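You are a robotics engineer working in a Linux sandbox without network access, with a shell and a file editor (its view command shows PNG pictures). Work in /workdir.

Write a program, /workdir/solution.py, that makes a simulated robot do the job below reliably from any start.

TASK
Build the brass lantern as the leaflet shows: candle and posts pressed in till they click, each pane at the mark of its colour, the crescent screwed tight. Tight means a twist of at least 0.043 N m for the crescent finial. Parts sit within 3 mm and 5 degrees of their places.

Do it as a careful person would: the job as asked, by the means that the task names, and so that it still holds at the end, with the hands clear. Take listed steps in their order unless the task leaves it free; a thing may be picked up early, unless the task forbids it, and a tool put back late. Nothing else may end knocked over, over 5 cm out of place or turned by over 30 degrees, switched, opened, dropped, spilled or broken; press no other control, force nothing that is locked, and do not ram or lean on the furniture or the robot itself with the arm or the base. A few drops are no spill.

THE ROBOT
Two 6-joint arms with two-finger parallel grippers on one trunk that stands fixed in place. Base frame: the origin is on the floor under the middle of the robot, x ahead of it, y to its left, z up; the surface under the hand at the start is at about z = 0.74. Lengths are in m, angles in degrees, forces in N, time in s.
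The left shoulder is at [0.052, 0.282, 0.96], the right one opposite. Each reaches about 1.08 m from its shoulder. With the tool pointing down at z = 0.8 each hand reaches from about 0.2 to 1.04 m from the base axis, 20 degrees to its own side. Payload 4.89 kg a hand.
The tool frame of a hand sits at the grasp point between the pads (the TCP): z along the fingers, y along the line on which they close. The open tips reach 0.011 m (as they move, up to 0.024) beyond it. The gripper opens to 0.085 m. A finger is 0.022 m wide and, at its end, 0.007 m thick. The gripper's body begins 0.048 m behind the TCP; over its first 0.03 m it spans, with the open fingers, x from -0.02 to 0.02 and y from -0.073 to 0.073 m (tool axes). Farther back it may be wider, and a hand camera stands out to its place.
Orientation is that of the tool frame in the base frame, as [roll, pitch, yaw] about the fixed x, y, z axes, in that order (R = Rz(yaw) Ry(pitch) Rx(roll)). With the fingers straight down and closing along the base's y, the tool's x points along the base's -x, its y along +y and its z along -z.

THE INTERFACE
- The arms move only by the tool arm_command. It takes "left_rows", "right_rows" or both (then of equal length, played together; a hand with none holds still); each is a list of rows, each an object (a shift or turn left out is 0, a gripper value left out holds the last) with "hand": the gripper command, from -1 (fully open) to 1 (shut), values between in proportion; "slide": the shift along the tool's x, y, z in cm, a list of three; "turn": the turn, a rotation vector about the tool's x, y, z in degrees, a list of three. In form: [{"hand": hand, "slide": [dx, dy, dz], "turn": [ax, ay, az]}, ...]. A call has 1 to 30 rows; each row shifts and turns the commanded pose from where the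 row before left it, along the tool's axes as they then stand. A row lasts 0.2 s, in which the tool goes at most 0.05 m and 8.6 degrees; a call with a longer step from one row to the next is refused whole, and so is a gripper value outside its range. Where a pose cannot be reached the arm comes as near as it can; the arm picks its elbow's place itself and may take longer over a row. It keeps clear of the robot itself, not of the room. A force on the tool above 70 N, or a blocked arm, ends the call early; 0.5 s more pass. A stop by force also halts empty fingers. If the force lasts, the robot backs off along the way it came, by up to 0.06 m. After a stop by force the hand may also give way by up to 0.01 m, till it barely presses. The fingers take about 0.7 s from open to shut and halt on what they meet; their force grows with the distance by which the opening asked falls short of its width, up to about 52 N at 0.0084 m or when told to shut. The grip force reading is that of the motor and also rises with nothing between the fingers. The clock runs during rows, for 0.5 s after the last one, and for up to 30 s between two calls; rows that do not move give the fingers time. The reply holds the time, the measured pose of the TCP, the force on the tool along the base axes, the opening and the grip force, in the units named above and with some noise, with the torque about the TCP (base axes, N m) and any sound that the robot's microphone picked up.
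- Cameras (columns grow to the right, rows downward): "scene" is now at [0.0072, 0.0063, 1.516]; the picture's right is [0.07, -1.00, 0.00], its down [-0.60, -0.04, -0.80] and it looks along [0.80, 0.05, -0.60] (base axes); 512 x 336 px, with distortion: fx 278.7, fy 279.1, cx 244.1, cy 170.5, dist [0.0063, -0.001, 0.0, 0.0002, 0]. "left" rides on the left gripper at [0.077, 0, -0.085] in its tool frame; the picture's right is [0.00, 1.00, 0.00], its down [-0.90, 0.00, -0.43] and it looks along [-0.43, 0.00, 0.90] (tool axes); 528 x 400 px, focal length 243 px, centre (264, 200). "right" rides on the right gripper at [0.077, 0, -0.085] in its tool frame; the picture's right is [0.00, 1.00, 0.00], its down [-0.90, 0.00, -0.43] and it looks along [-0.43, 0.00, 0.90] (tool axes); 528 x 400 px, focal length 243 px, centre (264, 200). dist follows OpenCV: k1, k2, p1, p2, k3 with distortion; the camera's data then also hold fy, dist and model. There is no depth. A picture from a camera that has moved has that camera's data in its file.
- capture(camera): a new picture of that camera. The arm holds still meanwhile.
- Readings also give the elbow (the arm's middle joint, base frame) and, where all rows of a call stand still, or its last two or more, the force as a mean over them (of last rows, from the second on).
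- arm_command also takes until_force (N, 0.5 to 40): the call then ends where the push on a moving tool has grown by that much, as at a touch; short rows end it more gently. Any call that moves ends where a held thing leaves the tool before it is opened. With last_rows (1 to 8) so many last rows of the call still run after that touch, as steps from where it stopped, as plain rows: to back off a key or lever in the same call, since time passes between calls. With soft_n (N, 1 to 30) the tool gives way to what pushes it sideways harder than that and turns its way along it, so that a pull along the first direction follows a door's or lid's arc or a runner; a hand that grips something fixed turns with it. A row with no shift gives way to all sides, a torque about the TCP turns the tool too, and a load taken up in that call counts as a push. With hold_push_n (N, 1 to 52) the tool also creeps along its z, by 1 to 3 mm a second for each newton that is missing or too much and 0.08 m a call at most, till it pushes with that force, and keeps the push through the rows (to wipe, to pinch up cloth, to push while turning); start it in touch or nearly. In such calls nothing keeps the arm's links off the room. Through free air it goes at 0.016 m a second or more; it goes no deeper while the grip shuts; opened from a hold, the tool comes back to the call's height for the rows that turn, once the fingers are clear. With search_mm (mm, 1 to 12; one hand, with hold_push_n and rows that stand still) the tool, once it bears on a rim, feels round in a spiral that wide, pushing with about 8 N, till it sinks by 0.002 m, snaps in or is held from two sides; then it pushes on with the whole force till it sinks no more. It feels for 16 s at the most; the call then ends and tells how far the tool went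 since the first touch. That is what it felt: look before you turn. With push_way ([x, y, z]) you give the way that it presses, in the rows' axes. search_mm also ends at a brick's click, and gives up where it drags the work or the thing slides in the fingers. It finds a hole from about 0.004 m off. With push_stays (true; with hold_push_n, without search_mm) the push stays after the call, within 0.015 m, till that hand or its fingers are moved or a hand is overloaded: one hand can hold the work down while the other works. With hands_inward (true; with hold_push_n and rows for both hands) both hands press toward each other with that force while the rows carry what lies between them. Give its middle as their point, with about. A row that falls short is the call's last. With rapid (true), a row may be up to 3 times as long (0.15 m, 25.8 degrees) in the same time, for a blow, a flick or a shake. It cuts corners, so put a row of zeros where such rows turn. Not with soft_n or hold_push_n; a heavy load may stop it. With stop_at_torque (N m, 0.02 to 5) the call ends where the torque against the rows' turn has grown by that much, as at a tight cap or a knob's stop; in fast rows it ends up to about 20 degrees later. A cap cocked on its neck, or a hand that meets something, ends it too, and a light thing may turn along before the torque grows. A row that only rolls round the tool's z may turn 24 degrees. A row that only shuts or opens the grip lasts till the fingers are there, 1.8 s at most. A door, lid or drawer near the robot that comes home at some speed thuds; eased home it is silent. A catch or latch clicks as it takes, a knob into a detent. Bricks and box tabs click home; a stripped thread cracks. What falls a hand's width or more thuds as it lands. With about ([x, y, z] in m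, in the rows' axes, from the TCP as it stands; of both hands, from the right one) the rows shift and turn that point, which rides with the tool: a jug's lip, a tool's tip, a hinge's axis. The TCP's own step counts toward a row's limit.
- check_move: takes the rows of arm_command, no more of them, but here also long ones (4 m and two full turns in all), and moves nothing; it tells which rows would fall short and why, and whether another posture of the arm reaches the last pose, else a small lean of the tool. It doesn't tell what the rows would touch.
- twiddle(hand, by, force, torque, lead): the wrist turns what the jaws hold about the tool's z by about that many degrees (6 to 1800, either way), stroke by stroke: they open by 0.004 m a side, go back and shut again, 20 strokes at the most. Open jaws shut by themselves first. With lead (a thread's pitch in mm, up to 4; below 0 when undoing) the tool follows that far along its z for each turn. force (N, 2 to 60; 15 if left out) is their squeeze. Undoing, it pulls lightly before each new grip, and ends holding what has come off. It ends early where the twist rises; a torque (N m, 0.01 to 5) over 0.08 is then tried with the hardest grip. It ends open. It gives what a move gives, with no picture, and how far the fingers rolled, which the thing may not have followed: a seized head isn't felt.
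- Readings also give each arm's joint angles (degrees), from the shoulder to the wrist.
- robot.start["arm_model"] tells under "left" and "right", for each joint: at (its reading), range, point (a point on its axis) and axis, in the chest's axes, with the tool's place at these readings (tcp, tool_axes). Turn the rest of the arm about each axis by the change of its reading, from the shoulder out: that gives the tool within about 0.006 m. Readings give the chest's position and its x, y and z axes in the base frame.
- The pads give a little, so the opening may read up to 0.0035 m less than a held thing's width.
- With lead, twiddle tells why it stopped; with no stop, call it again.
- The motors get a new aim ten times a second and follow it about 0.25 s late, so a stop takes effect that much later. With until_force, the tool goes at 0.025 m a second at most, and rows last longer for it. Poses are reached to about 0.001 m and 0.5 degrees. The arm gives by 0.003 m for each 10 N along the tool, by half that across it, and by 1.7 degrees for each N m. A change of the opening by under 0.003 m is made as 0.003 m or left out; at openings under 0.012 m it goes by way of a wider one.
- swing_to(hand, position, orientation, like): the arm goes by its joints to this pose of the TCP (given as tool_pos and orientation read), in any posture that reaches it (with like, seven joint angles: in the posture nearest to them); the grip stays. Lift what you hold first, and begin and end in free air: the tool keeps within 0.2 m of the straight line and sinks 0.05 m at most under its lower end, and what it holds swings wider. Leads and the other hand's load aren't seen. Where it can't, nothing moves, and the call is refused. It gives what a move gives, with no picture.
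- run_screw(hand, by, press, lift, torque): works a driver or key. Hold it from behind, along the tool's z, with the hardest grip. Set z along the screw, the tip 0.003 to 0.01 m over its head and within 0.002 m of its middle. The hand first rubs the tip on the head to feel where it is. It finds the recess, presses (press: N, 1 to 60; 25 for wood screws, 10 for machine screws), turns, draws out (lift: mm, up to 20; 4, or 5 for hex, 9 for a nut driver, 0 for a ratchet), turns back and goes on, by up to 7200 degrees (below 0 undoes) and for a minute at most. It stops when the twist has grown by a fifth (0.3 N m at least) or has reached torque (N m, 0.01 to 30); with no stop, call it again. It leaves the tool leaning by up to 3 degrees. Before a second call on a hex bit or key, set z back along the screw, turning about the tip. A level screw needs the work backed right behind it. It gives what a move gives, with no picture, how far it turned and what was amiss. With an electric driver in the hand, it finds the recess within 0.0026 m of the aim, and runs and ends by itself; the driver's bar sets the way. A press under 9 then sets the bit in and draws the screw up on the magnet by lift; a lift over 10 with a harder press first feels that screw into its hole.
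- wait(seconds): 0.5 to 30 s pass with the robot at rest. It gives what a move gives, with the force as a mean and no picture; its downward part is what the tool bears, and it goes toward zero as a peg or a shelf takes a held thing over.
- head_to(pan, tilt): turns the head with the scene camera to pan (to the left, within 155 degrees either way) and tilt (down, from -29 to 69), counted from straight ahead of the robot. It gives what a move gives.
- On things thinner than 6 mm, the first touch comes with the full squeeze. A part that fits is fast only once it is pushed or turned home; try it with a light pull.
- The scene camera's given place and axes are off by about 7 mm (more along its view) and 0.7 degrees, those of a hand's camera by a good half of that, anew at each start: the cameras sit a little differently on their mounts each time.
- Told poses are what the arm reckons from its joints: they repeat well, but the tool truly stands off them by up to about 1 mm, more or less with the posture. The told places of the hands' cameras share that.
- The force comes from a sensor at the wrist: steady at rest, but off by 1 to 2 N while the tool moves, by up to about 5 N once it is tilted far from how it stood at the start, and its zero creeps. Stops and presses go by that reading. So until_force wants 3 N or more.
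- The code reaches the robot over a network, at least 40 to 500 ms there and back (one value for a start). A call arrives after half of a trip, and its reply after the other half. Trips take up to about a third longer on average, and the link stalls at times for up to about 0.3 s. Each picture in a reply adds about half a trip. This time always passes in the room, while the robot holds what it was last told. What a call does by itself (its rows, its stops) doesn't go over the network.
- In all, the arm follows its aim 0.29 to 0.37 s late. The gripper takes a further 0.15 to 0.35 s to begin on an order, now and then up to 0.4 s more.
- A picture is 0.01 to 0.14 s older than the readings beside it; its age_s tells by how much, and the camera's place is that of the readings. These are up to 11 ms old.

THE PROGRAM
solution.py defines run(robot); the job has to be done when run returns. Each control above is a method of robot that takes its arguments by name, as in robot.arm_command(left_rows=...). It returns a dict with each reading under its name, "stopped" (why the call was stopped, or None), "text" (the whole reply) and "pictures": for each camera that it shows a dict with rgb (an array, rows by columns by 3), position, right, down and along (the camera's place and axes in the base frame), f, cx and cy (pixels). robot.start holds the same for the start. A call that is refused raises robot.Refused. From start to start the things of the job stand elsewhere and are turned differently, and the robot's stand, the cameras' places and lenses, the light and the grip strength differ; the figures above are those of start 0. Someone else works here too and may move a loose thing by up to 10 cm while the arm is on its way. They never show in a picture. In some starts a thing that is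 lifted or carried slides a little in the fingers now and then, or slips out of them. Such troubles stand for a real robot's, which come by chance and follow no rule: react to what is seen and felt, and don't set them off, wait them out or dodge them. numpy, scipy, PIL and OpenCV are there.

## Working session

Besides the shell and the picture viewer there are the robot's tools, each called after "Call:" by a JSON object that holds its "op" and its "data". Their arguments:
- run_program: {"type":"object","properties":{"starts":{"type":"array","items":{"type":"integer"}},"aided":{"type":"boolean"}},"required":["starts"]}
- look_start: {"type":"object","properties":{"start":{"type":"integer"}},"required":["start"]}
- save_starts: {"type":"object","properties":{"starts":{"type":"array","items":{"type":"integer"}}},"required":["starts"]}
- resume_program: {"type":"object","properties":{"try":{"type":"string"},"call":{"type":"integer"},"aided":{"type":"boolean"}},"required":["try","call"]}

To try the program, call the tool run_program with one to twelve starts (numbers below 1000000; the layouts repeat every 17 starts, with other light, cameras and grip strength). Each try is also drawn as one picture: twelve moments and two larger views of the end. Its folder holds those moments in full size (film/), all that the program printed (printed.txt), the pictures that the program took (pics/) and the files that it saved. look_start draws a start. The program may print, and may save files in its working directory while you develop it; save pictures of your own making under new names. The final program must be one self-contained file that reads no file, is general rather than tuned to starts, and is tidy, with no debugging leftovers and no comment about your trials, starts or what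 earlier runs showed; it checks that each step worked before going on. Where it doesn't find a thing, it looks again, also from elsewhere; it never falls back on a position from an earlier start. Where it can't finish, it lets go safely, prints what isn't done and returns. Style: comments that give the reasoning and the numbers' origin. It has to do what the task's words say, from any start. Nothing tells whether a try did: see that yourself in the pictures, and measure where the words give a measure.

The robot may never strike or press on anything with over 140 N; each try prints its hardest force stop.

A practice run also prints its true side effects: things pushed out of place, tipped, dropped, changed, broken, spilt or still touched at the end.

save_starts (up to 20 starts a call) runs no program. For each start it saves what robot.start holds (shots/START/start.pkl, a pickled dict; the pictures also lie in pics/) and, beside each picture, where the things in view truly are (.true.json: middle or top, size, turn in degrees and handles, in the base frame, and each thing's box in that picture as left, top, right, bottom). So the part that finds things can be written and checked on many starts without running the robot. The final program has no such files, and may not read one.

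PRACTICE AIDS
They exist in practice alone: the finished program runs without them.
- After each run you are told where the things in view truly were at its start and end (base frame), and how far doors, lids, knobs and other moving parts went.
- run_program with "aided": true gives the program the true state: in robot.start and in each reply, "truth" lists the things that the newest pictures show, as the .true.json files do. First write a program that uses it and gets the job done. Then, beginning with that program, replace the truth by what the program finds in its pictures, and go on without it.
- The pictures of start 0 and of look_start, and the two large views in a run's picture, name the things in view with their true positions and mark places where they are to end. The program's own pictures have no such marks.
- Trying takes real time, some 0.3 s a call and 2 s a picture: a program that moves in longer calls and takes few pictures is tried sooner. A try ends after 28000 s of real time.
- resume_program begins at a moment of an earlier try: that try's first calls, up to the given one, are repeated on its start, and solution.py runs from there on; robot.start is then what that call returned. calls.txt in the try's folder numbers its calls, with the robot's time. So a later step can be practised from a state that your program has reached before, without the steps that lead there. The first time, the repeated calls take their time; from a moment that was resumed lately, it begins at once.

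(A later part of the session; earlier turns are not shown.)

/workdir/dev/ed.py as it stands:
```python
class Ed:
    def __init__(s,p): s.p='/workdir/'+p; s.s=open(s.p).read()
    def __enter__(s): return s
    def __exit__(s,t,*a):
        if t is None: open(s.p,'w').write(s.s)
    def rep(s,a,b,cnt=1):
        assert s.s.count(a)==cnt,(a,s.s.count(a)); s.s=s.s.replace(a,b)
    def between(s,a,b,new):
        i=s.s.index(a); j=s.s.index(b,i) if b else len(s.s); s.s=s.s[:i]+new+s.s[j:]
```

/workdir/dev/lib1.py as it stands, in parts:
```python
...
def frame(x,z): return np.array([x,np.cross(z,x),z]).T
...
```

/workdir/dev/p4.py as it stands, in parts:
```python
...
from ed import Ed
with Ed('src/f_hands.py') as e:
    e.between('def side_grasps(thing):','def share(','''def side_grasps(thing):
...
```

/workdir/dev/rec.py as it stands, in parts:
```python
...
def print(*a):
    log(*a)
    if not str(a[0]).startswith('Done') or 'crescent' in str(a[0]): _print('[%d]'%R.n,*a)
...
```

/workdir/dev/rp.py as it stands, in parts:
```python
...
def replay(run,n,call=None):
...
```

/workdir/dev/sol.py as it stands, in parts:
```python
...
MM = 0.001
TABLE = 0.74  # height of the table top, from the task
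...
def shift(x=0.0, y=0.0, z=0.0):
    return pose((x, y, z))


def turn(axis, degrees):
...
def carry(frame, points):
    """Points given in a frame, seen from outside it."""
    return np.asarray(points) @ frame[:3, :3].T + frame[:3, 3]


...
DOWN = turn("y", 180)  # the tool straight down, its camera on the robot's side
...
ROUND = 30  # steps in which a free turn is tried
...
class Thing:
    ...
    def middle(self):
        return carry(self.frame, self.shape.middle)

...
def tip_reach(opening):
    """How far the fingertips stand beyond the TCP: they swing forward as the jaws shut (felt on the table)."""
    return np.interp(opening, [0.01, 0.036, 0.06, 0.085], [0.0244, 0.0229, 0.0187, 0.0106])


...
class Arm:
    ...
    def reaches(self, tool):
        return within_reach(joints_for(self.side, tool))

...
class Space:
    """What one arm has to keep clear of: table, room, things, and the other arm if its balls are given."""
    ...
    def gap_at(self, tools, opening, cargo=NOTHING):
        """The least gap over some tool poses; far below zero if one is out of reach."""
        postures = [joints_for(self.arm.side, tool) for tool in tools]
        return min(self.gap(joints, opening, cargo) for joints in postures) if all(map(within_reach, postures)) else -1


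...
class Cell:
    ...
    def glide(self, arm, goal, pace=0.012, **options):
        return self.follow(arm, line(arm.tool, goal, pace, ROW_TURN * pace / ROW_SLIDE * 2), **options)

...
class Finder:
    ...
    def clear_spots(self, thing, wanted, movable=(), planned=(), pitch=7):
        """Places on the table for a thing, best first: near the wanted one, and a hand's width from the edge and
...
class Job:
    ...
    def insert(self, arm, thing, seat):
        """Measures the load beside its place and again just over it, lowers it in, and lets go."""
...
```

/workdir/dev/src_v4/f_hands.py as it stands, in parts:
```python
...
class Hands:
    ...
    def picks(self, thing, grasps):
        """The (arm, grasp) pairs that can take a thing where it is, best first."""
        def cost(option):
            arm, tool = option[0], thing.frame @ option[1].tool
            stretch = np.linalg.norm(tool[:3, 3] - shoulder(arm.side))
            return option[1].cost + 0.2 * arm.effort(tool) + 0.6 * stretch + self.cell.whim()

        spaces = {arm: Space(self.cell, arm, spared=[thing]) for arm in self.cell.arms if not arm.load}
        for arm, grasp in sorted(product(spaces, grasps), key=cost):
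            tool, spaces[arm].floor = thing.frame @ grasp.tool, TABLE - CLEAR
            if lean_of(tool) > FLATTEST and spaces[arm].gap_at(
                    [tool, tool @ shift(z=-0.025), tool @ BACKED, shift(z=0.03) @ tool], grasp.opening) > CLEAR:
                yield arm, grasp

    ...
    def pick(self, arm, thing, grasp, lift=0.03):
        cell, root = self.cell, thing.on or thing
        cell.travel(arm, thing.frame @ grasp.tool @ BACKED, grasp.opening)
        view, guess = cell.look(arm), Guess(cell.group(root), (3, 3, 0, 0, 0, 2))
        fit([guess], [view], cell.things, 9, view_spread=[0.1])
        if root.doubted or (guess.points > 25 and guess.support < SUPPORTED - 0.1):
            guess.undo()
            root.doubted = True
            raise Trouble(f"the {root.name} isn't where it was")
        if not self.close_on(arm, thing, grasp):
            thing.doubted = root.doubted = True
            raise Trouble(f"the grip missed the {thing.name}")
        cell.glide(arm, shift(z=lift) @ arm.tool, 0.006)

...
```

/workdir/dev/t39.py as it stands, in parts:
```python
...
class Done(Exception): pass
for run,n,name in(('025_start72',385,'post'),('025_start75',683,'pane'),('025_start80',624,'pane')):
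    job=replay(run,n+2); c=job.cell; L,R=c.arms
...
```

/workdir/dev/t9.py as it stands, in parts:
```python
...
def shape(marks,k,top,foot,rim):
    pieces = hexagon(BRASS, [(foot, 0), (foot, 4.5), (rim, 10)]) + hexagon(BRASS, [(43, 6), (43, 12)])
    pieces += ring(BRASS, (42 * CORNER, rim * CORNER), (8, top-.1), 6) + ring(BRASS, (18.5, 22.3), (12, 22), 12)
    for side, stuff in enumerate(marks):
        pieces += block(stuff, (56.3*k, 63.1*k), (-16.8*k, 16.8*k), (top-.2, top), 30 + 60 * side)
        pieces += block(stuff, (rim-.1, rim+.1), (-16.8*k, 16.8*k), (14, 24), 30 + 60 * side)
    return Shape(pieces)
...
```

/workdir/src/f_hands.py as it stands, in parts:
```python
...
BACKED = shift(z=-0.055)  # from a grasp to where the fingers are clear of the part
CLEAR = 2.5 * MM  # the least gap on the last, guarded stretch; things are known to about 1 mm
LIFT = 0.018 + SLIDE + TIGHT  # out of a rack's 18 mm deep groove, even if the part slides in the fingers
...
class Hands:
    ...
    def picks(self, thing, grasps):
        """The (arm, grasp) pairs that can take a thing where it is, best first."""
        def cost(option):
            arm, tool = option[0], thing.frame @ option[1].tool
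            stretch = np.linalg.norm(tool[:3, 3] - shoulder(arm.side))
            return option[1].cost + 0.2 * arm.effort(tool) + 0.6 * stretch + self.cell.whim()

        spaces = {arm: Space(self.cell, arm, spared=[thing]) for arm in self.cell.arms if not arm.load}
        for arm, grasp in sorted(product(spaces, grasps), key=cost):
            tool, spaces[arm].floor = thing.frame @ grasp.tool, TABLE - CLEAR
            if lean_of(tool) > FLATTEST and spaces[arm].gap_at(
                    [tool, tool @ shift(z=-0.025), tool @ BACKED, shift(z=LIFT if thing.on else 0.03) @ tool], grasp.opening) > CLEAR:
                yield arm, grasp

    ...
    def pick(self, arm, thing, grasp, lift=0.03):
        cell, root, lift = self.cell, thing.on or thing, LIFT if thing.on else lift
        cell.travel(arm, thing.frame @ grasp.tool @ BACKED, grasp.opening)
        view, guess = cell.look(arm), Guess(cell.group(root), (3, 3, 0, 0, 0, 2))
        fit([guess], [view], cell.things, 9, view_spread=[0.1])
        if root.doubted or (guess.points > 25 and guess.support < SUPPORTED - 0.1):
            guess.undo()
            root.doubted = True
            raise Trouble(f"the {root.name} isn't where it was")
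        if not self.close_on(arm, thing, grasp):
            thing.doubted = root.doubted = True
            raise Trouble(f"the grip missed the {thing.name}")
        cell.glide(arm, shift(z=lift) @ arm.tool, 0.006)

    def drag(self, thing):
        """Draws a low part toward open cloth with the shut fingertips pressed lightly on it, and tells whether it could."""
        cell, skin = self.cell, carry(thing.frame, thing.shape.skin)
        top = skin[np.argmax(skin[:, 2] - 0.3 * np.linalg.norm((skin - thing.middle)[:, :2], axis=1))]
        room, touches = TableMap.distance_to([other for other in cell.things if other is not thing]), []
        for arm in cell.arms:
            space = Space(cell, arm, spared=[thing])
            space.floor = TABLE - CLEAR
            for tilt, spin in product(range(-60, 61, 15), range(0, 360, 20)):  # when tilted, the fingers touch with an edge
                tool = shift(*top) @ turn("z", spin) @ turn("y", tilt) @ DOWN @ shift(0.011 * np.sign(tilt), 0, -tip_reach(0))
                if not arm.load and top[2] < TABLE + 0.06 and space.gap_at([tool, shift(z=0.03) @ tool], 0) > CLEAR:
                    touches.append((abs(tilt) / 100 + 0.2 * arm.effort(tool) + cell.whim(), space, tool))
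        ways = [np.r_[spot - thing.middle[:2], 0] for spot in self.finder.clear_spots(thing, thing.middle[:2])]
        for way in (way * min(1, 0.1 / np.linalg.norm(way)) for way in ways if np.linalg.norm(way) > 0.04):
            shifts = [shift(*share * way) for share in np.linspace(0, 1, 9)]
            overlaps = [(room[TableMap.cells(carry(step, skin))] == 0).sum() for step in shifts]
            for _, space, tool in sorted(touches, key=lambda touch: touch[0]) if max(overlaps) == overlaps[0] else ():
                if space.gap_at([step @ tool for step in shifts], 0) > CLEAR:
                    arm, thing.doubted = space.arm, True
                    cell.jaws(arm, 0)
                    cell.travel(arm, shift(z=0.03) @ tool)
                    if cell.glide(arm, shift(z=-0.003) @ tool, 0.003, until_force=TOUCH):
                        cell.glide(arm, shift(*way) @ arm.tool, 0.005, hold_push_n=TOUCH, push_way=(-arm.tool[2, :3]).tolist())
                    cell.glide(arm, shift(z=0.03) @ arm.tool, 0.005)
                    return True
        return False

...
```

```bash
cd /workdir; python - <<'E'
import sys; sys.path.insert(0,'dev')
from ed import Ed
with Ed('src/f_hands.py') as e:
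    e.rep("""                    [tool, tool @ shift(z=-0.025), tool @ BACKED, shift(z=LIFT if thing.on else 0.03) @ tool], grasp.opening) > CLEAR:""",
          """                    [tool, tool @ shift(z=-0.025), tool @ BACKED, shift(z=0.03) @ tool], grasp.opening) > CLEAR:""")
    e.rep("""        cell, root, lift = self.cell, thing.on or thing, LIFT if thing.on else lift
""","""        cell, root = self.cell, thing.on or thing
""")
    e.rep("""        cell.glide(arm, shift(z=lift) @ arm.tool, 0.006)
""","""        while root is not thing and lift < LIFT and arm.reaches(shift(z=lift + 4 * MM) @ arm.tool):
            lift += 2 * MM
        cell.glide(arm, shift(z=lift) @ arm.tool, 0.006)
""")
E
cat /tmp/plan1.txt | tail -12; cd dev;  export OMP_NUM_THREADS=1 OPENBLAS_NUM_THREADS=1; python plan.py 2
```

```text
clock 1048 calls 415 pics 0 unseated: [] base [0.618 0.081]
cpu 124
== layout 7 [('base', [0.91, -0.18]), ('post rack', [0.75, 0.05]), ('pane rack', [0.88, -0.43]), ('crown', [1.0, 0.02]), ('dome', [0.73, -0.17]), ('candle', [0.89, 0.11]), ('finial', [1.07, -0.43])]
  hand over candle
  hand over finial
clock 1043 calls 425 pics 0 unseated: [] base [ 0.681 -0.15 ]
cpu 94
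== layout 12 [('base', [0.89, -0.02]), ('post rack', [0.93, 0.3]), ('pane rack', [0.86, -0.25]), ('crown', [1.01, 0.11]), ('dome', [1.03, -0.19]), ('candle', [0.73, 0.13]), ('finial', [0.77, -0.02])]
  hand over candle
  hand over finial
clock 1041 calls 410 pics 0 unseated: [] base [ 0.639 -0.129]
cpu 81
== layout 2 [('base', [0.84, -0.03]), ('post rack', [0.88, 0.32]), ('pane rack', [0.93, -0.26]), ('crown', [1.02, 0.14]), ('dome', [1.0, -0.04]), ('candle', [0.85, 0.19]), ('finial', [0.68, -0.11])]
  hand over candle
!! released in the air pane (np.float64(-0.004266205880732265), False)
Trying again: the pane had to be moved to where it can be gripped well.
!! released in the air pane (np.float64(-0.004266153501255065), False)
Trying again: the pane had to be moved to where it can be gripped well.
!! released in the air pane (np.float64(-0.004266222524299567), False)
Trying again: the pane had to be moved to where it can be gripped well.
  hand over finial
clock 1134 calls 451 pics 0 unseated: [] base [0.702 0.081]
cpu 105
```

```bash
cd /workdir; for r in runs/02[2-5]_start{2,19,36,53,70}; do [ -f $r/printed.txt ] && (echo $r; cat $r/printed.txt; grep -E "pick pane|moved" $r/log.txt | cut -c1-150); done
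```

```text
runs/023_start36
[65] Trying again: the candle isn't where it was.
[266] Trying again: the post slipped out of the left hand.
[300] Trying again: the post has shifted in the left hand.
[304] Trying again: the post has shifted in the left hand.
[311] Trying again: the right hand missed the post.
[314] ODD {'heard': 'thud'}
[315] ODD {'heard': 'thud'}
[316] Trying again: the post is to be gripped anew.
[386] Trying again: not found: post.
[438] Trying again: not found: post.
[498] Giving up: not found: post. Not done: posts, panes, crown, dome, crescent.
[39 90s] moved base [702.   77.  754.4]
runs/024_start53
[418] Trying again: the pane had to be moved to where it can be gripped well.
[492] Trying again: the pane had to be moved to where it can be gripped well.
[550] Trying again: the pane had to be moved to where it can be gripped well.
[749] Done: crescent.
[42 82s] moved base [702.  77. 754.]
[323 597s] pick pane right tilt 0 w 4.3 [] F [ 0.7  0.  -1.5]
[352 663s] pick pane right tilt 0 w 4.3 [] F [ 0.   0.3 -1.2]
[380 719s] pick pane right tilt 0 w 4.3 [] F [ 0.3 -0.1 -1.3]
[410 792s] pick pane right tilt 34 w 41.0 [] F [0.1 0.4 0.1]
[418 808s] moved pane [ 887.7 -203.8  797.8]
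[418 808s] Trying again: the pane had to be moved to where it can be gripped well.
[444 852s] pick pane right tilt 3 w 4.3 [] F [ 0.5  0.  -1.1]
[484 928s] pick pane right tilt 34 w 41.0 [] F [ 0.  -0.4  0.6]
[492 945s] moved pane [ 896.4 -268.5  797.8]
[492 945s] Trying again: the pane had to be moved to where it can be gripped well.
[516 992s] pick pane right tilt 4 w 4.3 [] F [ 0.2  1.  -1. ]
[542 1052s] pick pane right tilt 34 w 41.0 [] F [ 0.5  0.1 -0.3]
[550 1068s] moved pane [ 907.5 -332.4  797.8]
[550 1068s] Trying again: the pane had to be moved to where it can be gripped well.
[566 1098s] pick pane right tilt 0 w 4.3 [] F [ 0.7  0.7 -0.8]
runs/024_start70
[423] Trying again: the pane had to be moved to where it can be gripped well.
[499] Trying again: the pane had to be moved to where it can be gripped well.
[617] Trying again: the pane had to be moved to where it can be gripped well.
[818] Done: crescent.
[41 93s] moved base [723.  77. 754.]
[325 675s] pick pane right tilt 0 w 4.4 [] F [ 0.5 -0.1 -0.6]
[356 752s] pick pane right tilt 0 w 4.4 [] F [0.6 0.2 0. ]
[385 836s] pick pane right tilt 0 w 4.4 [] F [ 0.2 -0.2 -0.2]
[415 918s] pick pane right tilt 34 w 40.8 [] F [-0.1 -0.4 -1. ]
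[423 936s] moved pane [ 888.  -204.1  797.8]
[423 936s] Trying again: the pane had to be moved to where it can be gripped well.
[449 991s] pick pane right tilt 49 w 40.8 [] F [-0.4 -0.2 -0.9]
[494 1107s] pick pane right tilt 34 w 40.8 [] F [-0.6  0.2 -0.8]
[499 1122s] moved pane [ 897.1 -268.1  797.8]
[499 1122s] Trying again: the pane had to be moved to where it can be gripped well.
[579 1292s] pick pane right tilt 3 w 4.4 [] F [ 0.1 -0.8 -0.1]
[609 1362s] pick pane right tilt 34 w 40.8 [] F [-0.5 -0.4 -1.1]
[617 1380s] moved pane [ 905.6 -332.5  797.8]
[617 1380s] Trying again: the pane had to be moved to where it can be gripped well.
[633 1415s] pick pane right tilt 0 w 4.4 [] F [ 0.2 -0.5 -0.5]
```

```bash
cd /workdir/dev; export OMP_NUM_THREADS=1 OPENBLAS_NUM_THREADS=1; cat > t40.py <<'E'
from rp import *
run,n,name='025_start72',385,'post'
job=replay(run,n+2); c=job.cell; L,R=c.arms
P=[p for p in job.P if p['n']>n][0]
for t,(nm,col,F,on,d) in zip(c.things,P['state']): t.frame,t.on=F,c.things[on] if on is not None else None
t=next(t for t in c.things if t.name==name and not t.on); print(run,t.middle,t.frame[:3,2])
B=c.backdrop; low=B[(B[:,2]<TABLE+.005)&(abs(B[:,1]-t.middle[1])<.06)]; print('fence x',np.sort(low[:,0])[:20])
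for o in c.things:
    if not o.on: print(o.name,o.middle.round(3))
skin=carry(t.frame,t.shape.skin); top = skin[np.argmax(skin[:, 2] - 0.3 * np.linalg.norm((skin - t.middle)[:, :2], axis=1))]
for a in c.arms:
    a.load=None; sp=Space(c,a,spared=[t]); sp.floor=TABLE-CLEAR
    for tilt in range(-75,76,15):
        g=[]
        for spin in range(0,360,20):
            tool = shift(*top) @ turn("z", spin) @ turn("y", tilt) @ DOWN @ shift(0.011 * np.sign(tilt), 0, -tip_reach(0))
            g.append(sp.gap_at([tool],0))
        print(a.name,tilt,np.round(max(g)*1e3,1),np.argmax(g)*20)
E
python t40.py
```

```text
025_start72 [1.09 0.04 0.75] [ 0.05 -1.   -0.  ]
fence x [1.11 1.11 1.11 1.11 1.11 1.11 1.11 1.11 1.11 1.11 1.11 1.11 1.11 1.11 1.11 1.11 1.11 1.11 1.11 1.11]
base [ 0.7  -0.03  0.75]
post rack [0.78 0.26 0.75]
pane rack [ 0.81 -0.31  0.75]
crown [0.95 0.18 0.75]
dome [ 0.98 -0.07  0.78]
finial [ 1.01 -0.21  0.75]
post [1.09 0.04 0.75]
left -75 -1000.0 0
left -60 -1000.0 0
left -45 -1000.0 0
left -30 -1000.0 0
left -15 -1000.0 0
left 0 -1000.0 0
left 15 -1000.0 0
left 30 -1000.0 0
left 45 -1000.0 0
left 60 -1000.0 0
left 75 -1000.0 0
right -75 -1000.0 0
right -60 -1000.0 0
right -45 -1000.0 0
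right -30 -1000.0 0
right -15 -1000.0 0
right 0 -1000.0 0
right 15 -1000.0 0
right 30 -1000.0 0
right 45 -1000.0 0
right 60 -1000.0 0
right 75 -1000.0 0
```

```bash
cd /workdir; python - <<'E'
import sys; sys.path.insert(0,'dev')
from ed import Ed
with Ed('src/f_hands.py') as e:
    e.rep("""        ways = [np.r_[spot - thing.middle[:2], 0] for spot in self.finder.clear_spots(thing, thing.middle[:2])]
""","""        ways = [np.r_[spot - thing.middle[:2], 0] for spot in self.finder.clear_spots(thing, thing.middle[:2])]
        if thing.period == ROUND:  # across its axis it would roll out from under the fingers
            ways = [thing.frame[:3, 2] * [1, 1, 0] * (way @ thing.frame[:3, 2]) for way in ways]
""")
E
python dev/build.py dev/rec.py; rm -rf dev/src_v5; cp -r src dev/src_v5
```

```text
(no output)
```

Call:
{"op": "run_program", "data": {"starts": [87,88,89,90,91,92,93,94,95,96,97,101], "aided": true}}

```text
start 87: the program ran to its end; ended at 1135 s after 576 calls; force stops 0; side effects: none; picture: runs/027_start87/film.png
truly, at the start (base frame, m): lantern base middle [0.843, -0.029, 0.754], turned -114.0 degrees; red pane middle [0.888, -0.204, 0.798], turned -82.0 degrees; green pane middle [0.969, -0.324, 0.798], turned -82.0 degrees; blue pane middle [0.897, -0.269, 0.798], turned -82.0 degrees; red pane middle [0.96, -0.26, 0.798], turned -82.0 degrees; green pane middle [0.906, -0.333, 0.798], turned -82.0 degrees; blue pane middle [0.952, -0.196, 0.798], turned -82.0 degrees; lantern crown middle [1.016, 0.137, 0.747], turned -87.0 degrees; lantern dome middle [1.003, -0.039, 0.781], turned -98.0 degrees; battery candle middle [0.855, 0.162, 0.758], turned -85.0 degrees; lantern post middle [0.845, 0.368, 0.806], turned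 -80.0 degrees; lantern post middle [0.854, 0.314, 0.806], turned -80.0 degrees; lantern post middle [0.864, 0.259, 0.806], turned -80.0 degrees; lantern post middle [0.9, 0.378, 0.806], turned -80.0 degrees; lantern post middle [0.91, 0.324, 0.806], turned -80.0 degrees; lantern post middle [0.919, 0.269, 0.806], turned -80.0 degrees
truly, at the end (base frame, m): lantern base middle [0.702, 0.082, 0.754], turned -107.0 degrees; red pane middle [0.692, 0.129, 0.802], turned -167.0 degrees; green pane middle [0.969, -0.324, 0.798], turned -82.0 degrees; blue pane middle [0.738, 0.117, 0.802], turned -47.0 degrees; red pane middle [0.961, -0.26, 0.798], turned -82.0 degrees; green pane middle [0.654, 0.097, 0.802], turned 73.0 degrees; blue pane middle [0.886, -0.204, 0.798], turned -82.0 degrees; lantern crown middle [1.016, 0.137, 0.747], turned -87.0 degrees; lantern dome middle [1.003, -0.039, 0.781], turned -98.0 degrees; battery candle middle [0.702, 0.082, 0.784], turned 131.0 degrees; lantern post middle [0.684, 0.027, 0.811], turned -106.0 degrees; lantern post middle [0.645, 0.07, 0.811], turned -109.0 degrees; lantern post middle [0.741, 0.04, 0.811], turned -108.0 degrees; lantern post middle [0.663, 0.125, 0.811], turned -109.0 degrees; lantern post middle [0.758, 0.095, 0.811], turned -107.0 degrees; lantern post middle [0.719, 0.138, 0.811], turned -107.0 degrees
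[431] Trying again: the pane had to be moved to where it can be gripped well.
[575] Giving up: the pane can't be found. Not done: panes, crown, dome, crescent.

start 88: the program ran to its end; ended at 1477 s after 681 calls; force stops 0; side effects: none; picture: runs/027_start88/film.png
truly, at the start (base frame, m): lantern base middle [0.91, -0.183, 0.754], turned 81.0 degrees; red pane middle [0.89, -0.376, 0.798], turned -111.0 degrees; green pane middle [0.904, -0.52, 0.798], turned -111.0 degrees; blue pane middle [0.867, -0.437, 0.798], turned -111.0 degrees; red pane middle [0.927, -0.459, 0.798], turned -111.0 degrees; green pane middle [0.844, -0.497, 0.798], turned -111.0 degrees; blue pane middle [0.95, -0.398, 0.798], turned -111.0 degrees; lantern crown middle [0.989, 0.031, 0.747], turned -94.0 degrees; lantern dome middle [1.056, -0.123, 0.781], turned 84.0 degrees; battery candle middle [0.697, -0.098, 0.758], turned -121.0 degrees; lantern post middle [0.786, 0.188, 0.806], turned -93.0 degrees; lantern post middle [0.783, 0.133, 0.806], turned -93.0 degrees; lantern post middle [0.78, 0.078, 0.806], turned -93.0 degrees; lantern post middle [0.841, 0.185, 0.806], turned -93.0 degrees; lantern post middle [0.839, 0.13, 0.806], turned -93.0 degrees; lantern post middle [0.836, 0.076, 0.806], turned -93.0 degrees
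truly, at the end (base frame, m): lantern base middle [0.619, 0.082, 0.754], turned 76.0 degrees; red pane middle [0.632, 0.034, 0.802], turned 16.0 degrees; green pane middle [0.571, 0.095, 0.802], turned -104.0 degrees; blue pane middle [0.585, 0.046, 0.802], turned -44.0 degrees; lantern crown middle [0.619, 0.082, 0.855], turned -105.0 degrees; lantern dome middle [0.619, 0.082, 0.896], turned 73.0 degrees; lantern post middle [0.605, 0.026, 0.811], turned -75.0 degrees; lantern post middle [0.578, 0.123, 0.811], turned -73.0 degrees; lantern post middle [0.564, 0.066, 0.811], turned -74.0 degrees; lantern post middle [0.661, 0.042, 0.811], turned -104.0 degrees; lantern post middle [0.633, 0.139, 0.811], turned -74.0 degrees; crescent finial middle [0.619, 0.082, 0.952], turned -77.0 degrees; drilled block middle [0.811, 0.132, 0.752], turned -93.0 degrees
[482] Trying again: the pane isn't seen in its place.
[679] Done: crescent.

start 89: the program ran to its end; ended at 1281 s after 679 calls; force stops 0; side effects: none; picture: runs/027_start89/film.png
truly, at the start (base frame, m): lantern base middle [0.761, -0.079, 0.754], turned -72.0 degrees; red pane middle [0.769, -0.248, 0.798], turned -79.0 degrees; green pane middle [0.857, -0.362, 0.798], turned -79.0 degrees; blue pane middle [0.782, -0.311, 0.798], turned -79.0 degrees; red pane middle [0.845, -0.299, 0.798], turned -79.0 degrees; green pane middle [0.795, -0.375, 0.798], turned -79.0 degrees; blue pane middle [0.832, -0.235, 0.798], turned -79.0 degrees; lantern crown middle [0.952, 0.185, 0.747], turned -101.0 degrees; lantern dome middle [0.98, -0.07, 0.781], turned -46.0 degrees; battery candle middle [0.789, 0.114, 0.758], turned -165.0 degrees; lantern post middle [0.73, 0.296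, 0.806], turned -67.0 degrees; lantern post middle [0.751, 0.245, 0.806], turned -67.0 degrees; lantern post middle [0.772, 0.194, 0.806], turned -67.0 degrees; lantern post middle [0.782, 0.317, 0.806], turned -67.0 degrees; lantern post middle [0.803, 0.267, 0.806], turned -67.0 degrees; lantern post middle [0.824, 0.216, 0.806], turned -67.0 degrees
truly, at the end (base frame, m): lantern base middle [0.703, -0.024, 0.754], turned -75.0 degrees; red pane middle [0.666, 0.013, 0.802], turned -135.0 degrees; green pane middle [0.655, -0.037, 0.802], turned -75.0 degrees; blue pane middle [0.689, -0.072, 0.802], turned -15.0 degrees; lantern crown middle [0.703, -0.024, 0.855], turned -76.0 degrees; lantern dome middle [0.703, -0.024, 0.896], turned -18.0 degrees; lantern post middle [0.662, -0.065, 0.811], turned -105.0 degrees; lantern post middle [0.718, -0.08, 0.811], turned -74.0 degrees; lantern post middle [0.647, -0.008, 0.811], turned -75.0 degrees; lantern post middle [0.688, 0.032, 0.811], turned -75.0 degrees; lantern post middle [0.744, 0.017, 0.811], turned -75.0 degrees; crescent finial middle [0.703, -0.024, 0.952], turned -78.0 degrees; drilled block middle [0.777, 0.256, 0.752], turned -67.0 degrees; grooved block middle [0.813, -0.305, 0.753], turned -79.0 degrees
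[35] Trying again: the base slipped out of the right hand.
[677] Done: crescent.

start 90: the program ran to its end; ended at 2466 s after 1316 calls; force stops 1, the hardest at 70 N; side effects: none; picture: runs/027_start90/film.png
truly, at the start (base frame, m): lantern base middle [0.885, -0.07, 0.754], turned -90.0 degrees; red pane middle [0.777, -0.312, 0.798], turned -93.0 degrees; green pane middle [0.834, -0.445, 0.798], turned -93.0 degrees; blue pane middle [0.774, -0.376, 0.798], turned -93.0 degrees; red pane middle [0.838, -0.38, 0.798], turned -93.0 degrees; green pane middle [0.771, -0.441, 0.798], turned -93.0 degrees; blue pane middle [0.841, -0.315, 0.798], turned -93.0 degrees; lantern crown middle [1.017, 0.232, 0.747], turned -12.0 degrees; lantern dome middle [0.946, -0.403, 0.781], turned 149.0 degrees; battery candle middle [0.873, 0.065, 0.758], turned 50.0 degrees; lantern post middle [0.82, 0.323, 0.806], turned -107.0 degrees; lantern post middle [0.804, 0.27, 0.806], turned -107.0 degrees; lantern post middle [0.788, 0.217, 0.806], turned -107.0 degrees; lantern post middle [0.874, 0.306, 0.806], turned -107.0 degrees; lantern post middle [0.858, 0.253, 0.806], turned -107.0 degrees; lantern post middle [0.841, 0.201, 0.806], turned -107.0 degrees
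truly, at the end (base frame, m): lantern base middle [0.83, -0.054, 0.754], turned -91.0 degrees; red pane middle [0.777, -0.312, 0.798], turned -93.0 degrees; green pane middle [0.834, -0.445, 0.798], turned -93.0 degrees; blue pane middle [0.774, -0.376, 0.798], turned -93.0 degrees; red pane middle [0.838, -0.38, 0.798], turned -93.0 degrees; green pane middle [0.771, -0.441, 0.798], turned -93.0 degrees; blue pane middle [0.841, -0.315, 0.798], turned -93.0 degrees; lantern crown middle [1.017, 0.232, 0.747], turned -12.0 degrees; lantern dome middle [0.946, -0.403, 0.781], turned 149.0 degrees; battery candle middle [0.873, 0.065, 0.758], turned 50.0 degrees; lantern post middle [0.82, 0.323, 0.806], turned -107.0 degrees; lantern post middle [0.804, 0.27, 0.806], turned -107.0 degrees; lantern post middle [0.788, 0.217, 0.806], turned -107.0 degrees; lantern post middle [0.874, 0.306, 0.806], turned -107.0 degrees; lantern post middle [0.858, 0.253, 0.806], turned -107.0 degrees; lantern post middle [0.841, 0.201, 0.806], turned -107.0 degrees
[35] Trying again: the right arm was stopped: stopped in row 7 (right hand): the force on the tool passed its limit at 70 N (the readings are from after the stop); the commanded pose is now the measured one.
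[179] Trying again: no hand can grip the dome.
[273] Trying again: no hand can grip the dome.
[367] Trying again: no hand can grip the dome.
[461] Trying again: no hand can grip the dome.
[555] Trying again: no hand can grip the dome.
[649] Trying again: no hand can grip the dome.
[743] Trying again: no hand can grip the dome.
[837] Trying again: no hand can grip the dome.
[931] Trying again: no hand can grip the dome.
[1025] Trying again: no hand can grip the dome.
[1119] Trying again: no hand can grip the dome.
[1213] Trying again: no hand can grip the dome.
[1307] Giving up: no hand can grip the dome. Not done: base, candle, posts, panes, crown, dome, crescent.

start 91: the program ran to its end; ended at 1369 s after 667 calls; force stops 0; side effects: none; picture: runs/027_start91/film.png
truly, at the start (base frame, m): lantern base middle [0.847, -0.048, 0.754], turned -178.0 degrees; red pane middle [0.778, -0.257, 0.798], turned -114.0 degrees; green pane middle [0.783, -0.402, 0.798], turned -114.0 degrees; blue pane middle [0.752, -0.316, 0.798], turned -114.0 degrees; red pane middle [0.81, -0.343, 0.798], turned -114.0 degrees; green pane middle [0.725, -0.376, 0.798], turned -114.0 degrees; blue pane middle [0.837, -0.284, 0.798], turned -114.0 degrees; lantern crown middle [0.981, 0.14, 0.747], turned -79.0 degrees; lantern dome middle [0.985, -0.341, 0.781], turned -98.0 degrees; battery candle middle [0.753, 0.128, 0.758], turned -2.0 degrees; lantern post middle [0.724, 0.329, 0.806], turned -73.0 degrees; lantern post middle [0.74, 0.276, 0.806], turned -73.0 degrees; lantern post middle [0.756, 0.224, 0.806], turned -73.0 degrees; lantern post middle [0.777, 0.345, 0.806], turned -73.0 degrees; lantern post middle [0.793, 0.293, 0.806],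 turned -73.0 degrees; lantern post middle [0.81, 0.24, 0.806], turned -73.0 degrees
truly, at the end (base frame, m): lantern base middle [0.786, -0.003, 0.754], turned -178.0 degrees; green pane middle [0.789, -0.053, 0.802], turned 2.0 degrees; blue pane middle [0.742, 0.021, 0.802], turned -118.0 degrees; red pane middle [0.744, -0.03, 0.802], turned -58.0 degrees; green pane middle [0.784, 0.047, 0.802], turned -178.0 degrees; lantern crown middle [0.786, -0.003, 0.855], turned -59.0 degrees; lantern dome middle [0.786, -0.003, 0.896], turned -61.0 degrees; battery candle middle [0.786, -0.003, 0.784], turned 121.0 degrees; lantern post middle [0.817, -0.053, 0.811], turned -89.0 degrees; lantern post middle [0.759, -0.054, 0.811], turned -88.0 degrees; lantern post middle [0.728, -0.005, 0.811], turned -89.0 degrees; lantern post middle [0.814, 0.048, 0.811], turned -87.0 degrees; lantern post middle [0.756, 0.046, 0.811], turned -89.0 degrees; crescent finial middle [0.786, -0.003, 0.952], turned -61.0 degrees; drilled block middle [0.767, 0.284, 0.752], turned -73.0 degrees; grooved block middle [0.781, -0.33, 0.753], turned -114.0 degrees
[665] Done: crescent.

start 92: the program ran to its end; ended at 1431 s after 696 calls; force stops 0; side effects: none; picture: runs/027_start92/film.png
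truly, at the start (base frame, m): lantern base middle [0.913, -0.179, 0.754], turned -145.0 degrees; red pane middle [0.848, -0.368, 0.798], turned -90.0 degrees; green pane middle [0.912, -0.498, 0.798], turned -90.0 degrees; blue pane middle [0.848, -0.433, 0.798], turned -90.0 degrees; red pane middle [0.912, -0.433, 0.798], turned -90.0 degrees; green pane middle [0.848, -0.498, 0.798], turned -90.0 degrees; blue pane middle [0.912, -0.368, 0.798], turned -90.0 degrees; lantern crown middle [1.005, 0.018, 0.747], turned -90.0 degrees; lantern dome middle [0.734, -0.165, 0.781], turned -165.0 degrees; battery candle middle [0.897, 0.077, 0.758], turned -75.0 degrees; lantern post middle [0.73, 0.108, 0.806], turned -94.0 degrees; lantern post middle [0.727, 0.053, 0.806], turned -94.0 degrees; lantern post middle [0.724, -0.002, 0.806], turned -94.0 degrees; lantern post middle [0.786, 0.104, 0.806], turned -94.0 degrees; lantern post middle [0.783, 0.049, 0.806], turned -94.0 degrees; lantern post middle [0.779, -0.005, 0.806], turned -94.0 degrees
truly, at the end (base frame, m): lantern base middle [0.681, -0.15, 0.754], turned -148.0 degrees; blue pane middle [0.631, -0.152, 0.802], turned -88.0 degrees; red pane middle [0.658, -0.194, 0.802], turned -28.0 degrees; green pane middle [0.654, -0.107, 0.802], turned -148.0 degrees; lantern crown middle [0.681, -0.15, 0.855], turned -89.0 degrees; lantern dome middle [0.681, -0.15, 0.896], turned -151.0 degrees; lantern post middle [0.632, -0.18, 0.811], turned -118.0 degrees; lantern post middle [0.683, -0.208, 0.811], turned -118.0 degrees; lantern post middle [0.679, -0.092, 0.811], turned -117.0 degrees; lantern post middle [0.73, -0.119, 0.811], turned -117.0 degrees; lantern post middle [0.63, -0.122, 0.811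], turned -120.0 degrees; crescent finial middle [0.681, -0.15, 0.952], turned -92.0 degrees; grooved block middle [0.88, -0.433, 0.753], turned -90.0 degrees; drilled block middle [0.755, 0.051, 0.752], turned -94.0 degrees
[29] Trying again: the dome isn't where it was.
[694] Done: crescent.

start 93: the program ran to its end; ended at 1365 s after 666 calls; force stops 0; side effects: none; picture: runs/027_start93/film.png
truly, at the start (base frame, m): lantern base middle [0.882, -0.037, 0.754], turned 102.0 degrees; red pane middle [0.782, -0.187, 0.798], turned -98.0 degrees; green pane middle [0.828, -0.324, 0.798], turned -98.0 degrees; blue pane middle [0.773, -0.251, 0.798], turned -98.0 degrees; red pane middle [0.837, -0.26, 0.798], turned -98.0 degrees; green pane middle [0.765, -0.316, 0.798], turned -98.0 degrees; blue pane middle [0.845, -0.195, 0.798], turned -98.0 degrees; lantern crown middle [1.019, 0.245, 0.747], turned -62.0 degrees; lantern dome middle [0.983, -0.313, 0.781], turned 118.0 degrees; battery candle middle [0.77, 0.147, 0.758], turned -74.0 degrees; lantern post middle [0.744, 0.339, 0.806], turned -57.0 degrees; lantern post middle [0.774, 0.293, 0.806], turned -57.0 degrees; lantern post middle [0.804, 0.247, 0.806], turned -57.0 degrees; lantern post middle [0.791, 0.369, 0.806], turned -57.0 degrees; lantern post middle [0.821, 0.323, 0.806], turned -57.0 degrees; lantern post middle [0.851, 0.278, 0.806], turned -57.0 degrees
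truly, at the end (base frame, m): lantern base middle [0.764, -0.001, 0.754], turned 96.0 degrees; red pane middle [0.733, 0.041, 0.802], turned -144.0 degrees; green pane middle [0.717, -0.006, 0.802], turned -84.0 degrees; red pane middle [0.796, -0.043, 0.802], turned -144.0 degrees; blue pane middle [0.745, -0.047, 0.802], turned 156.0 degrees; lantern crown middle [0.764, -0.002, 0.855], turned -84.0 degrees; lantern dome middle [0.764, -0.002, 0.896], turned 154.0 degrees; battery candle middle [0.764, -0.001, 0.784], turned 98.0 degrees; lantern post middle [0.771, -0.059, 0.811], turned -53.0 degrees; lantern post middle [0.718, -0.036, 0.811], turned -54.0 degrees; lantern post middle [0.711, 0.022, 0.811], turned -54.0 degrees; lantern post middle [0.817, -0.024, 0.811], turned -54.0 degrees; lantern post middle [0.758, 0.056, 0.811], turned -83.0 degrees; crescent finial middle [0.764, -0.002, 0.952], turned -55.0 degrees; drilled block middle [0.797, 0.308, 0.752], turned -57.0 degrees; grooved block middle [0.805, -0.255, 0.753], turned -98.0 degrees
[664] Done: crescent.

start 94: the program ran to its end; ended at 1279 s after 670 calls; force stops 0; side effects: none; picture: runs/027_start94/film.png
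truly, at the start (base frame, m): lantern base middle [0.855, -0.048, 0.754], turned -83.0 degrees; red pane middle [0.86, -0.206, 0.798], turned -115.0 degrees; green pane middle [0.864, -0.351, 0.798], turned -115.0 degrees; blue pane middle [0.833, -0.265, 0.798], turned -115.0 degrees; red pane middle [0.891, -0.292, 0.798], turned -115.0 degrees; green pane middle [0.806, -0.325, 0.798], turned -115.0 degrees; blue pane middle [0.918, -0.233, 0.798], turned -115.0 degrees; lantern crown middle [1.026, 0.109, 0.747], turned -93.0 degrees; lantern dome middle [1.019, -0.072, 0.781], turned -23.0 degrees; battery candle middle [0.754, 0.094, 0.758], turned 50.0 degrees; lantern post middle [0.853, 0.342, 0.806], turned -85.0 degrees; lantern post middle [0.858, 0.287, 0.806], turned -85.0 degrees; lantern post middle [0.863, 0.233, 0.806], turned -85.0 degrees; lantern post middle [0.909, 0.347, 0.806], turned -85.0 degrees; lantern post middle [0.914, 0.292, 0.806], turned -85.0 degrees; lantern post middle [0.919, 0.238, 0.806], turned -85.0 degrees
truly, at the end (base frame, m): lantern base middle [0.703, -0.066, 0.754], turned -83.0 degrees; red pane middle [0.673, -0.026, 0.802], turned -143.0 degrees; blue pane middle [0.721, -0.02, 0.802], turned 158.0 degrees; green pane middle [0.653, -0.073, 0.802], turned -83.0 degrees; blue pane middle [0.683, -0.112, 0.802], turned -23.0 degrees; lantern crown middle [0.703, -0.066, 0.855], turned -84.0 degrees; lantern dome middle [0.703, -0.066, 0.896], turned -26.0 degrees; battery candle middle [0.703, -0.066, 0.784], turned -175.0 degrees; lantern post middle [0.657, -0.102, 0.811], turned -174.0 degrees; lantern post middle [0.71, -0.124, 0.811], turned -172.0 degrees; lantern post middle [0.649, -0.044, 0.811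], turned -111.0 degrees; lantern post middle [0.756, -0.089, 0.811], turned -112.0 degrees; lantern post middle [0.695, -0.009, 0.811], turned -114.0 degrees; lantern post middle [0.749, -0.031, 0.811], turned -113.0 degrees; crescent finial middle [0.703, -0.066, 0.952], turned -26.0 degrees; grooved block middle [0.862, -0.279, 0.753], turned -115.0 degrees
[368] Trying again: the pane didn't go in.
[668] Done: crescent.

start 95: the program ran to its end; ended at 1404 s after 659 calls; force stops 0; side effects: none; picture: runs/027_start95/film.png
truly, at the start (base frame, m): lantern base middle [0.844, -0.032, 0.754], turned 177.0 degrees; red pane middle [0.862, -0.18, 0.798], turned -89.0 degrees; green pane middle [0.929, -0.309, 0.798], turned -89.0 degrees; blue pane middle [0.863, -0.245, 0.798], turned -89.0 degrees; red pane middle [0.927, -0.244, 0.798], turned -89.0 degrees; green pane middle [0.865, -0.31, 0.798], turned -89.0 degrees; blue pane middle [0.926, -0.179, 0.798], turned -89.0 degrees; lantern crown middle [1.009, 0.162, 0.747], turned -78.0 degrees; lantern dome middle [1.027, -0.048, 0.781], turned -63.0 degrees; battery candle middle [0.873, 0.121, 0.758], turned 109.0 degrees; lantern post middle [0.814, 0.361, 0.806], turned -90.0 degrees; lantern post middle [0.815, 0.306, 0.806], turned -90.0 degrees; lantern post middle [0.815, 0.251, 0.806], turned -90.0 degrees; lantern post middle [0.87, 0.362, 0.806], turned -90.0 degrees; lantern post middle [0.871, 0.307, 0.806], turned -90.0 degrees; lantern post middle [0.871, 0.252, 0.806], turned -90.0 degrees
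truly, at the end (base frame, m): lantern base middle [0.701, -0.108, 0.754], turned 177.0 degrees; red pane middle [0.657, -0.131, 0.802], turned -63.0 degrees; green pane middle [0.699, -0.158, 0.802], turned -3.0 degrees; blue pane middle [0.659, -0.081, 0.802], turned -123.0 degrees; red pane middle [0.747, -0.084, 0.802], turned -63.0 degrees; green pane middle [0.703, -0.058, 0.802], turned 177.0 degrees; lantern crown middle [0.701, -0.108, 0.855], turned -64.0 degrees; lantern dome middle [0.701, -0.108, 0.896], turned -66.0 degrees; lantern post middle [0.67, -0.157, 0.811], turned 178.0 degrees; lantern post middle [0.728, -0.159, 0.811], turned -153.0 degrees; lantern post middle [0.643, -0.105, 0.811], turned -123.0 degrees; lantern post middle [0.759, -0.11, 0.811], turned -123.0 degrees; lantern post middle [0.675, -0.056, 0.811], turned -123.0 degrees; lantern post middle [0.733, -0.059, 0.811], turned -123.0 degrees; crescent finial middle [0.701, -0.108, 0.952], turned -36.0 degrees; drilled block middle [0.843, 0.306, 0.752], turned -90.0 degrees
[657] Done: crescent.

start 96: the program ran to its end; ended at 1432 s after 723 calls; force stops 0; side effects: none; picture: runs/027_start96/film.png
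truly, at the start (base frame, m): lantern base middle [0.769, 0.04, 0.754], turned -56.0 degrees; red pane middle [0.825, -0.126, 0.798], turned -87.0 degrees; green pane middle [0.896, -0.252, 0.798], turned -87.0 degrees; blue pane middle [0.829, -0.191, 0.798], turned -87.0 degrees; red pane middle [0.893, -0.187, 0.798], turned -87.0 degrees; green pane middle [0.832, -0.256, 0.798], turned -87.0 degrees; blue pane middle [0.889, -0.123, 0.798], turned -87.0 degrees; lantern crown middle [0.997, 0.251, 0.747], turned -89.0 degrees; lantern dome middle [1.012, -0.125, 0.781], turned 151.0 degrees; battery candle middle [0.865, 0.242, 0.758], turned 94.0 degrees; lantern post middle [0.837, 0.451, 0.806], turned -99.0 degrees; lantern post middle [0.828, 0.396, 0.806], turned -99.0 degrees; lantern post middle [0.819, 0.342, 0.806], turned -99.0 degrees; lantern post middle [0.892, 0.442, 0.806], turned -99.0 degrees; lantern post middle [0.883, 0.387, 0.806], turned -99.0 degrees; lantern post middle [0.875, 0.333, 0.806], turned -99.0 degrees
truly, at the end (base frame, m): lantern base middle [0.723, 0.082, 0.754], turned -57.0 degrees; red pane middle [0.679, 0.104, 0.802], turned -117.0 degrees; green pane middle [0.68, 0.053, 0.802], turned -57.0 degrees; blue pane middle [0.727, 0.031, 0.802], turned 3.0 degrees; lantern crown middle [0.723, 0.081, 0.855], turned -178.0 degrees; lantern dome middle [0.723, 0.081, 0.896], turned -180.0 degrees; battery candle middle [0.723, 0.082, 0.784], turned 126.0 degrees; lantern post middle [0.666, 0.078, 0.811], turned -147.0 degrees; lantern post middle [0.755, 0.033, 0.811], turned -115.0 degrees; lantern post middle [0.697, 0.03, 0.811], turned -118.0 degrees; lantern post middle [0.692, 0.13, 0.811], turned -116.0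 degrees; crescent finial middle [0.723, 0.081, 0.952], turned -59.0 degrees; drilled block middle [0.856, 0.392, 0.752], turned -99.0 degrees; grooved block middle [0.861, -0.189, 0.753], turned -87.0 degrees
[301] Trying again: the post slipped out of the left hand.
[328] Trying again: the post slipped out of the left hand.
[721] Done: crescent.

start 97: the program ran to its end; ended at 1392 s after 703 calls; force stops 0; side effects: none; picture: runs/027_start97/film.png
truly, at the start (base frame, m): lantern base middle [0.885, -0.02, 0.754], turned -90.0 degrees; red pane middle [0.846, -0.174, 0.798], turned -109.0 degrees; green pane middle [0.865, -0.318, 0.798], turned -109.0 degrees; blue pane middle [0.825, -0.236, 0.798], turned -109.0 degrees; red pane middle [0.886, -0.256, 0.798], turned -109.0 degrees; green pane middle [0.804, -0.297, 0.798], turned -109.0 degrees; blue pane middle [0.907, -0.195, 0.798], turned -109.0 degrees; lantern crown middle [1.013, 0.113, 0.747], turned -93.0 degrees; lantern dome middle [1.027, -0.194, 0.781], turned 3.0 degrees; battery candle middle [0.756, 0.118, 0.758], turned -16.0 degrees; lantern post middle [0.907, 0.364, 0.806], turned -100.0 degrees; lantern post middle [0.898, 0.31, 0.806], turned -100.0 degrees; lantern post middle [0.888, 0.256, 0.806], turned -100.0 degrees; lantern post middle [0.962, 0.354, 0.806], turned -100.0 degrees; lantern post middle [0.953, 0.3, 0.806], turned -100.0 degrees; lantern post middle [0.943, 0.246, 0.806], turned -100.0 degrees
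truly, at the end (base frame, m): lantern base middle [0.639, -0.129, 0.754], turned -92.0 degrees; red pane middle [0.616, -0.085, 0.802], turned 28.0 degrees; blue pane middle [0.613, -0.172, 0.802], turned 148.0 degrees; red pane middle [0.664, -0.173, 0.802], turned -152.0 degrees; green pane middle [0.589, -0.128, 0.802], turned -92.0 degrees; blue pane middle [0.666, -0.087, 0.802], turned 148.0 degrees; lantern crown middle [0.639, -0.129, 0.855], turned -93.0 degrees; lantern dome middle [0.639, -0.129, 0.896], turned 25.0 degrees; lantern post middle [0.59, -0.099, 0.811], turned 166.0 degrees; lantern post middle [0.637, -0.187, 0.811], turned 148.0 degrees; lantern post middle [0.588, -0.157, 0.811], turned 17.0 degrees; lantern post middle [0.69, -0.102, 0.811], turned -120.0 degrees; lantern post middle [0.641, -0.071, 0.811], turned -122.0 degrees; lantern post middle [0.689, -0.16, 0.811], turned -123.0 degrees; crescent finial middle [0.639, -0.129, 0.952], turned -35.0 degrees; grooved block middle [0.855, -0.246, 0.753], turned -109.0 degrees
[123] Trying again: the post slipped out of the left hand.
[701] Done: crescent.

start 101: the program ran to its end; ended at 1285 s after 647 calls; force stops 0; side effects: none; picture: runs/027_start101/film.png
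truly, at the start (base frame, m): lantern base middle [0.767, 0.018, 0.754], turned 7.0 degrees; red pane middle [0.884, -0.129, 0.798], turned -89.0 degrees; green pane middle [0.95, -0.258, 0.798], turned -89.0 degrees; blue pane middle [0.885, -0.194, 0.798], turned -89.0 degrees; red pane middle [0.949, -0.193, 0.798], turned -89.0 degrees; green pane middle [0.886, -0.259, 0.798], turned -89.0 degrees; blue pane middle [0.948, -0.128, 0.798], turned -89.0 degrees; lantern crown middle [1.007, 0.234, 0.747], turned -89.0 degrees; lantern dome middle [0.973, -0.01, 0.781], turned 157.0 degrees; battery candle middle [0.846, 0.148, 0.758], turned 111.0 degrees; lantern post middle [0.749, 0.437, 0.806], turned -83.0 degrees; lantern post middle [0.756, 0.382, 0.806], turned -83.0 degrees; lantern post middle [0.763, 0.328, 0.806], turned -83.0 degrees; lantern post middle [0.805, 0.444, 0.806], turned -83.0 degrees; lantern post middle [0.812, 0.389, 0.806], turned -83.0 degrees; lantern post middle [0.819, 0.335, 0.806], turned -83.0 degrees
truly, at the end (base frame, m): lantern base middle [0.701, -0.002, 0.754], turned 7.0 degrees; red pane middle [0.662, -0.033, 0.802], turned -53.0 degrees; green pane middle [0.707, -0.052, 0.802], turned 7.0 degrees; blue pane middle [0.655, 0.017, 0.802], turned -112.0 degrees; red pane middle [0.742, 0.027, 0.802], turned -53.0 degrees; green pane middle [0.695, 0.047, 0.802], turned -173.0 degrees; lantern crown middle [0.702, -0.002, 0.855], turned -53.0 degrees; lantern dome middle [0.702, -0.002, 0.896], turned 125.0 degrees; lantern post middle [0.679, -0.056, 0.811], turned -112.0 degrees; lantern post middle [0.736, -0.048, 0.811], turned -114.0 degrees; lantern post middle [0.644, -0.01, 0.811], turned -115.0 degrees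; lantern post middle [0.759, 0.005, 0.811], turned -110.0 degrees; lantern post middle [0.666, 0.044, 0.811], turned -114.0 degrees; lantern post middle [0.723, 0.051, 0.811], turned -113.0 degrees; crescent finial middle [0.702, -0.002, 0.952], turned -58.0 degrees; drilled block middle [0.784, 0.386, 0.752], turned -83.0 degrees
[645] Done: crescent.
```

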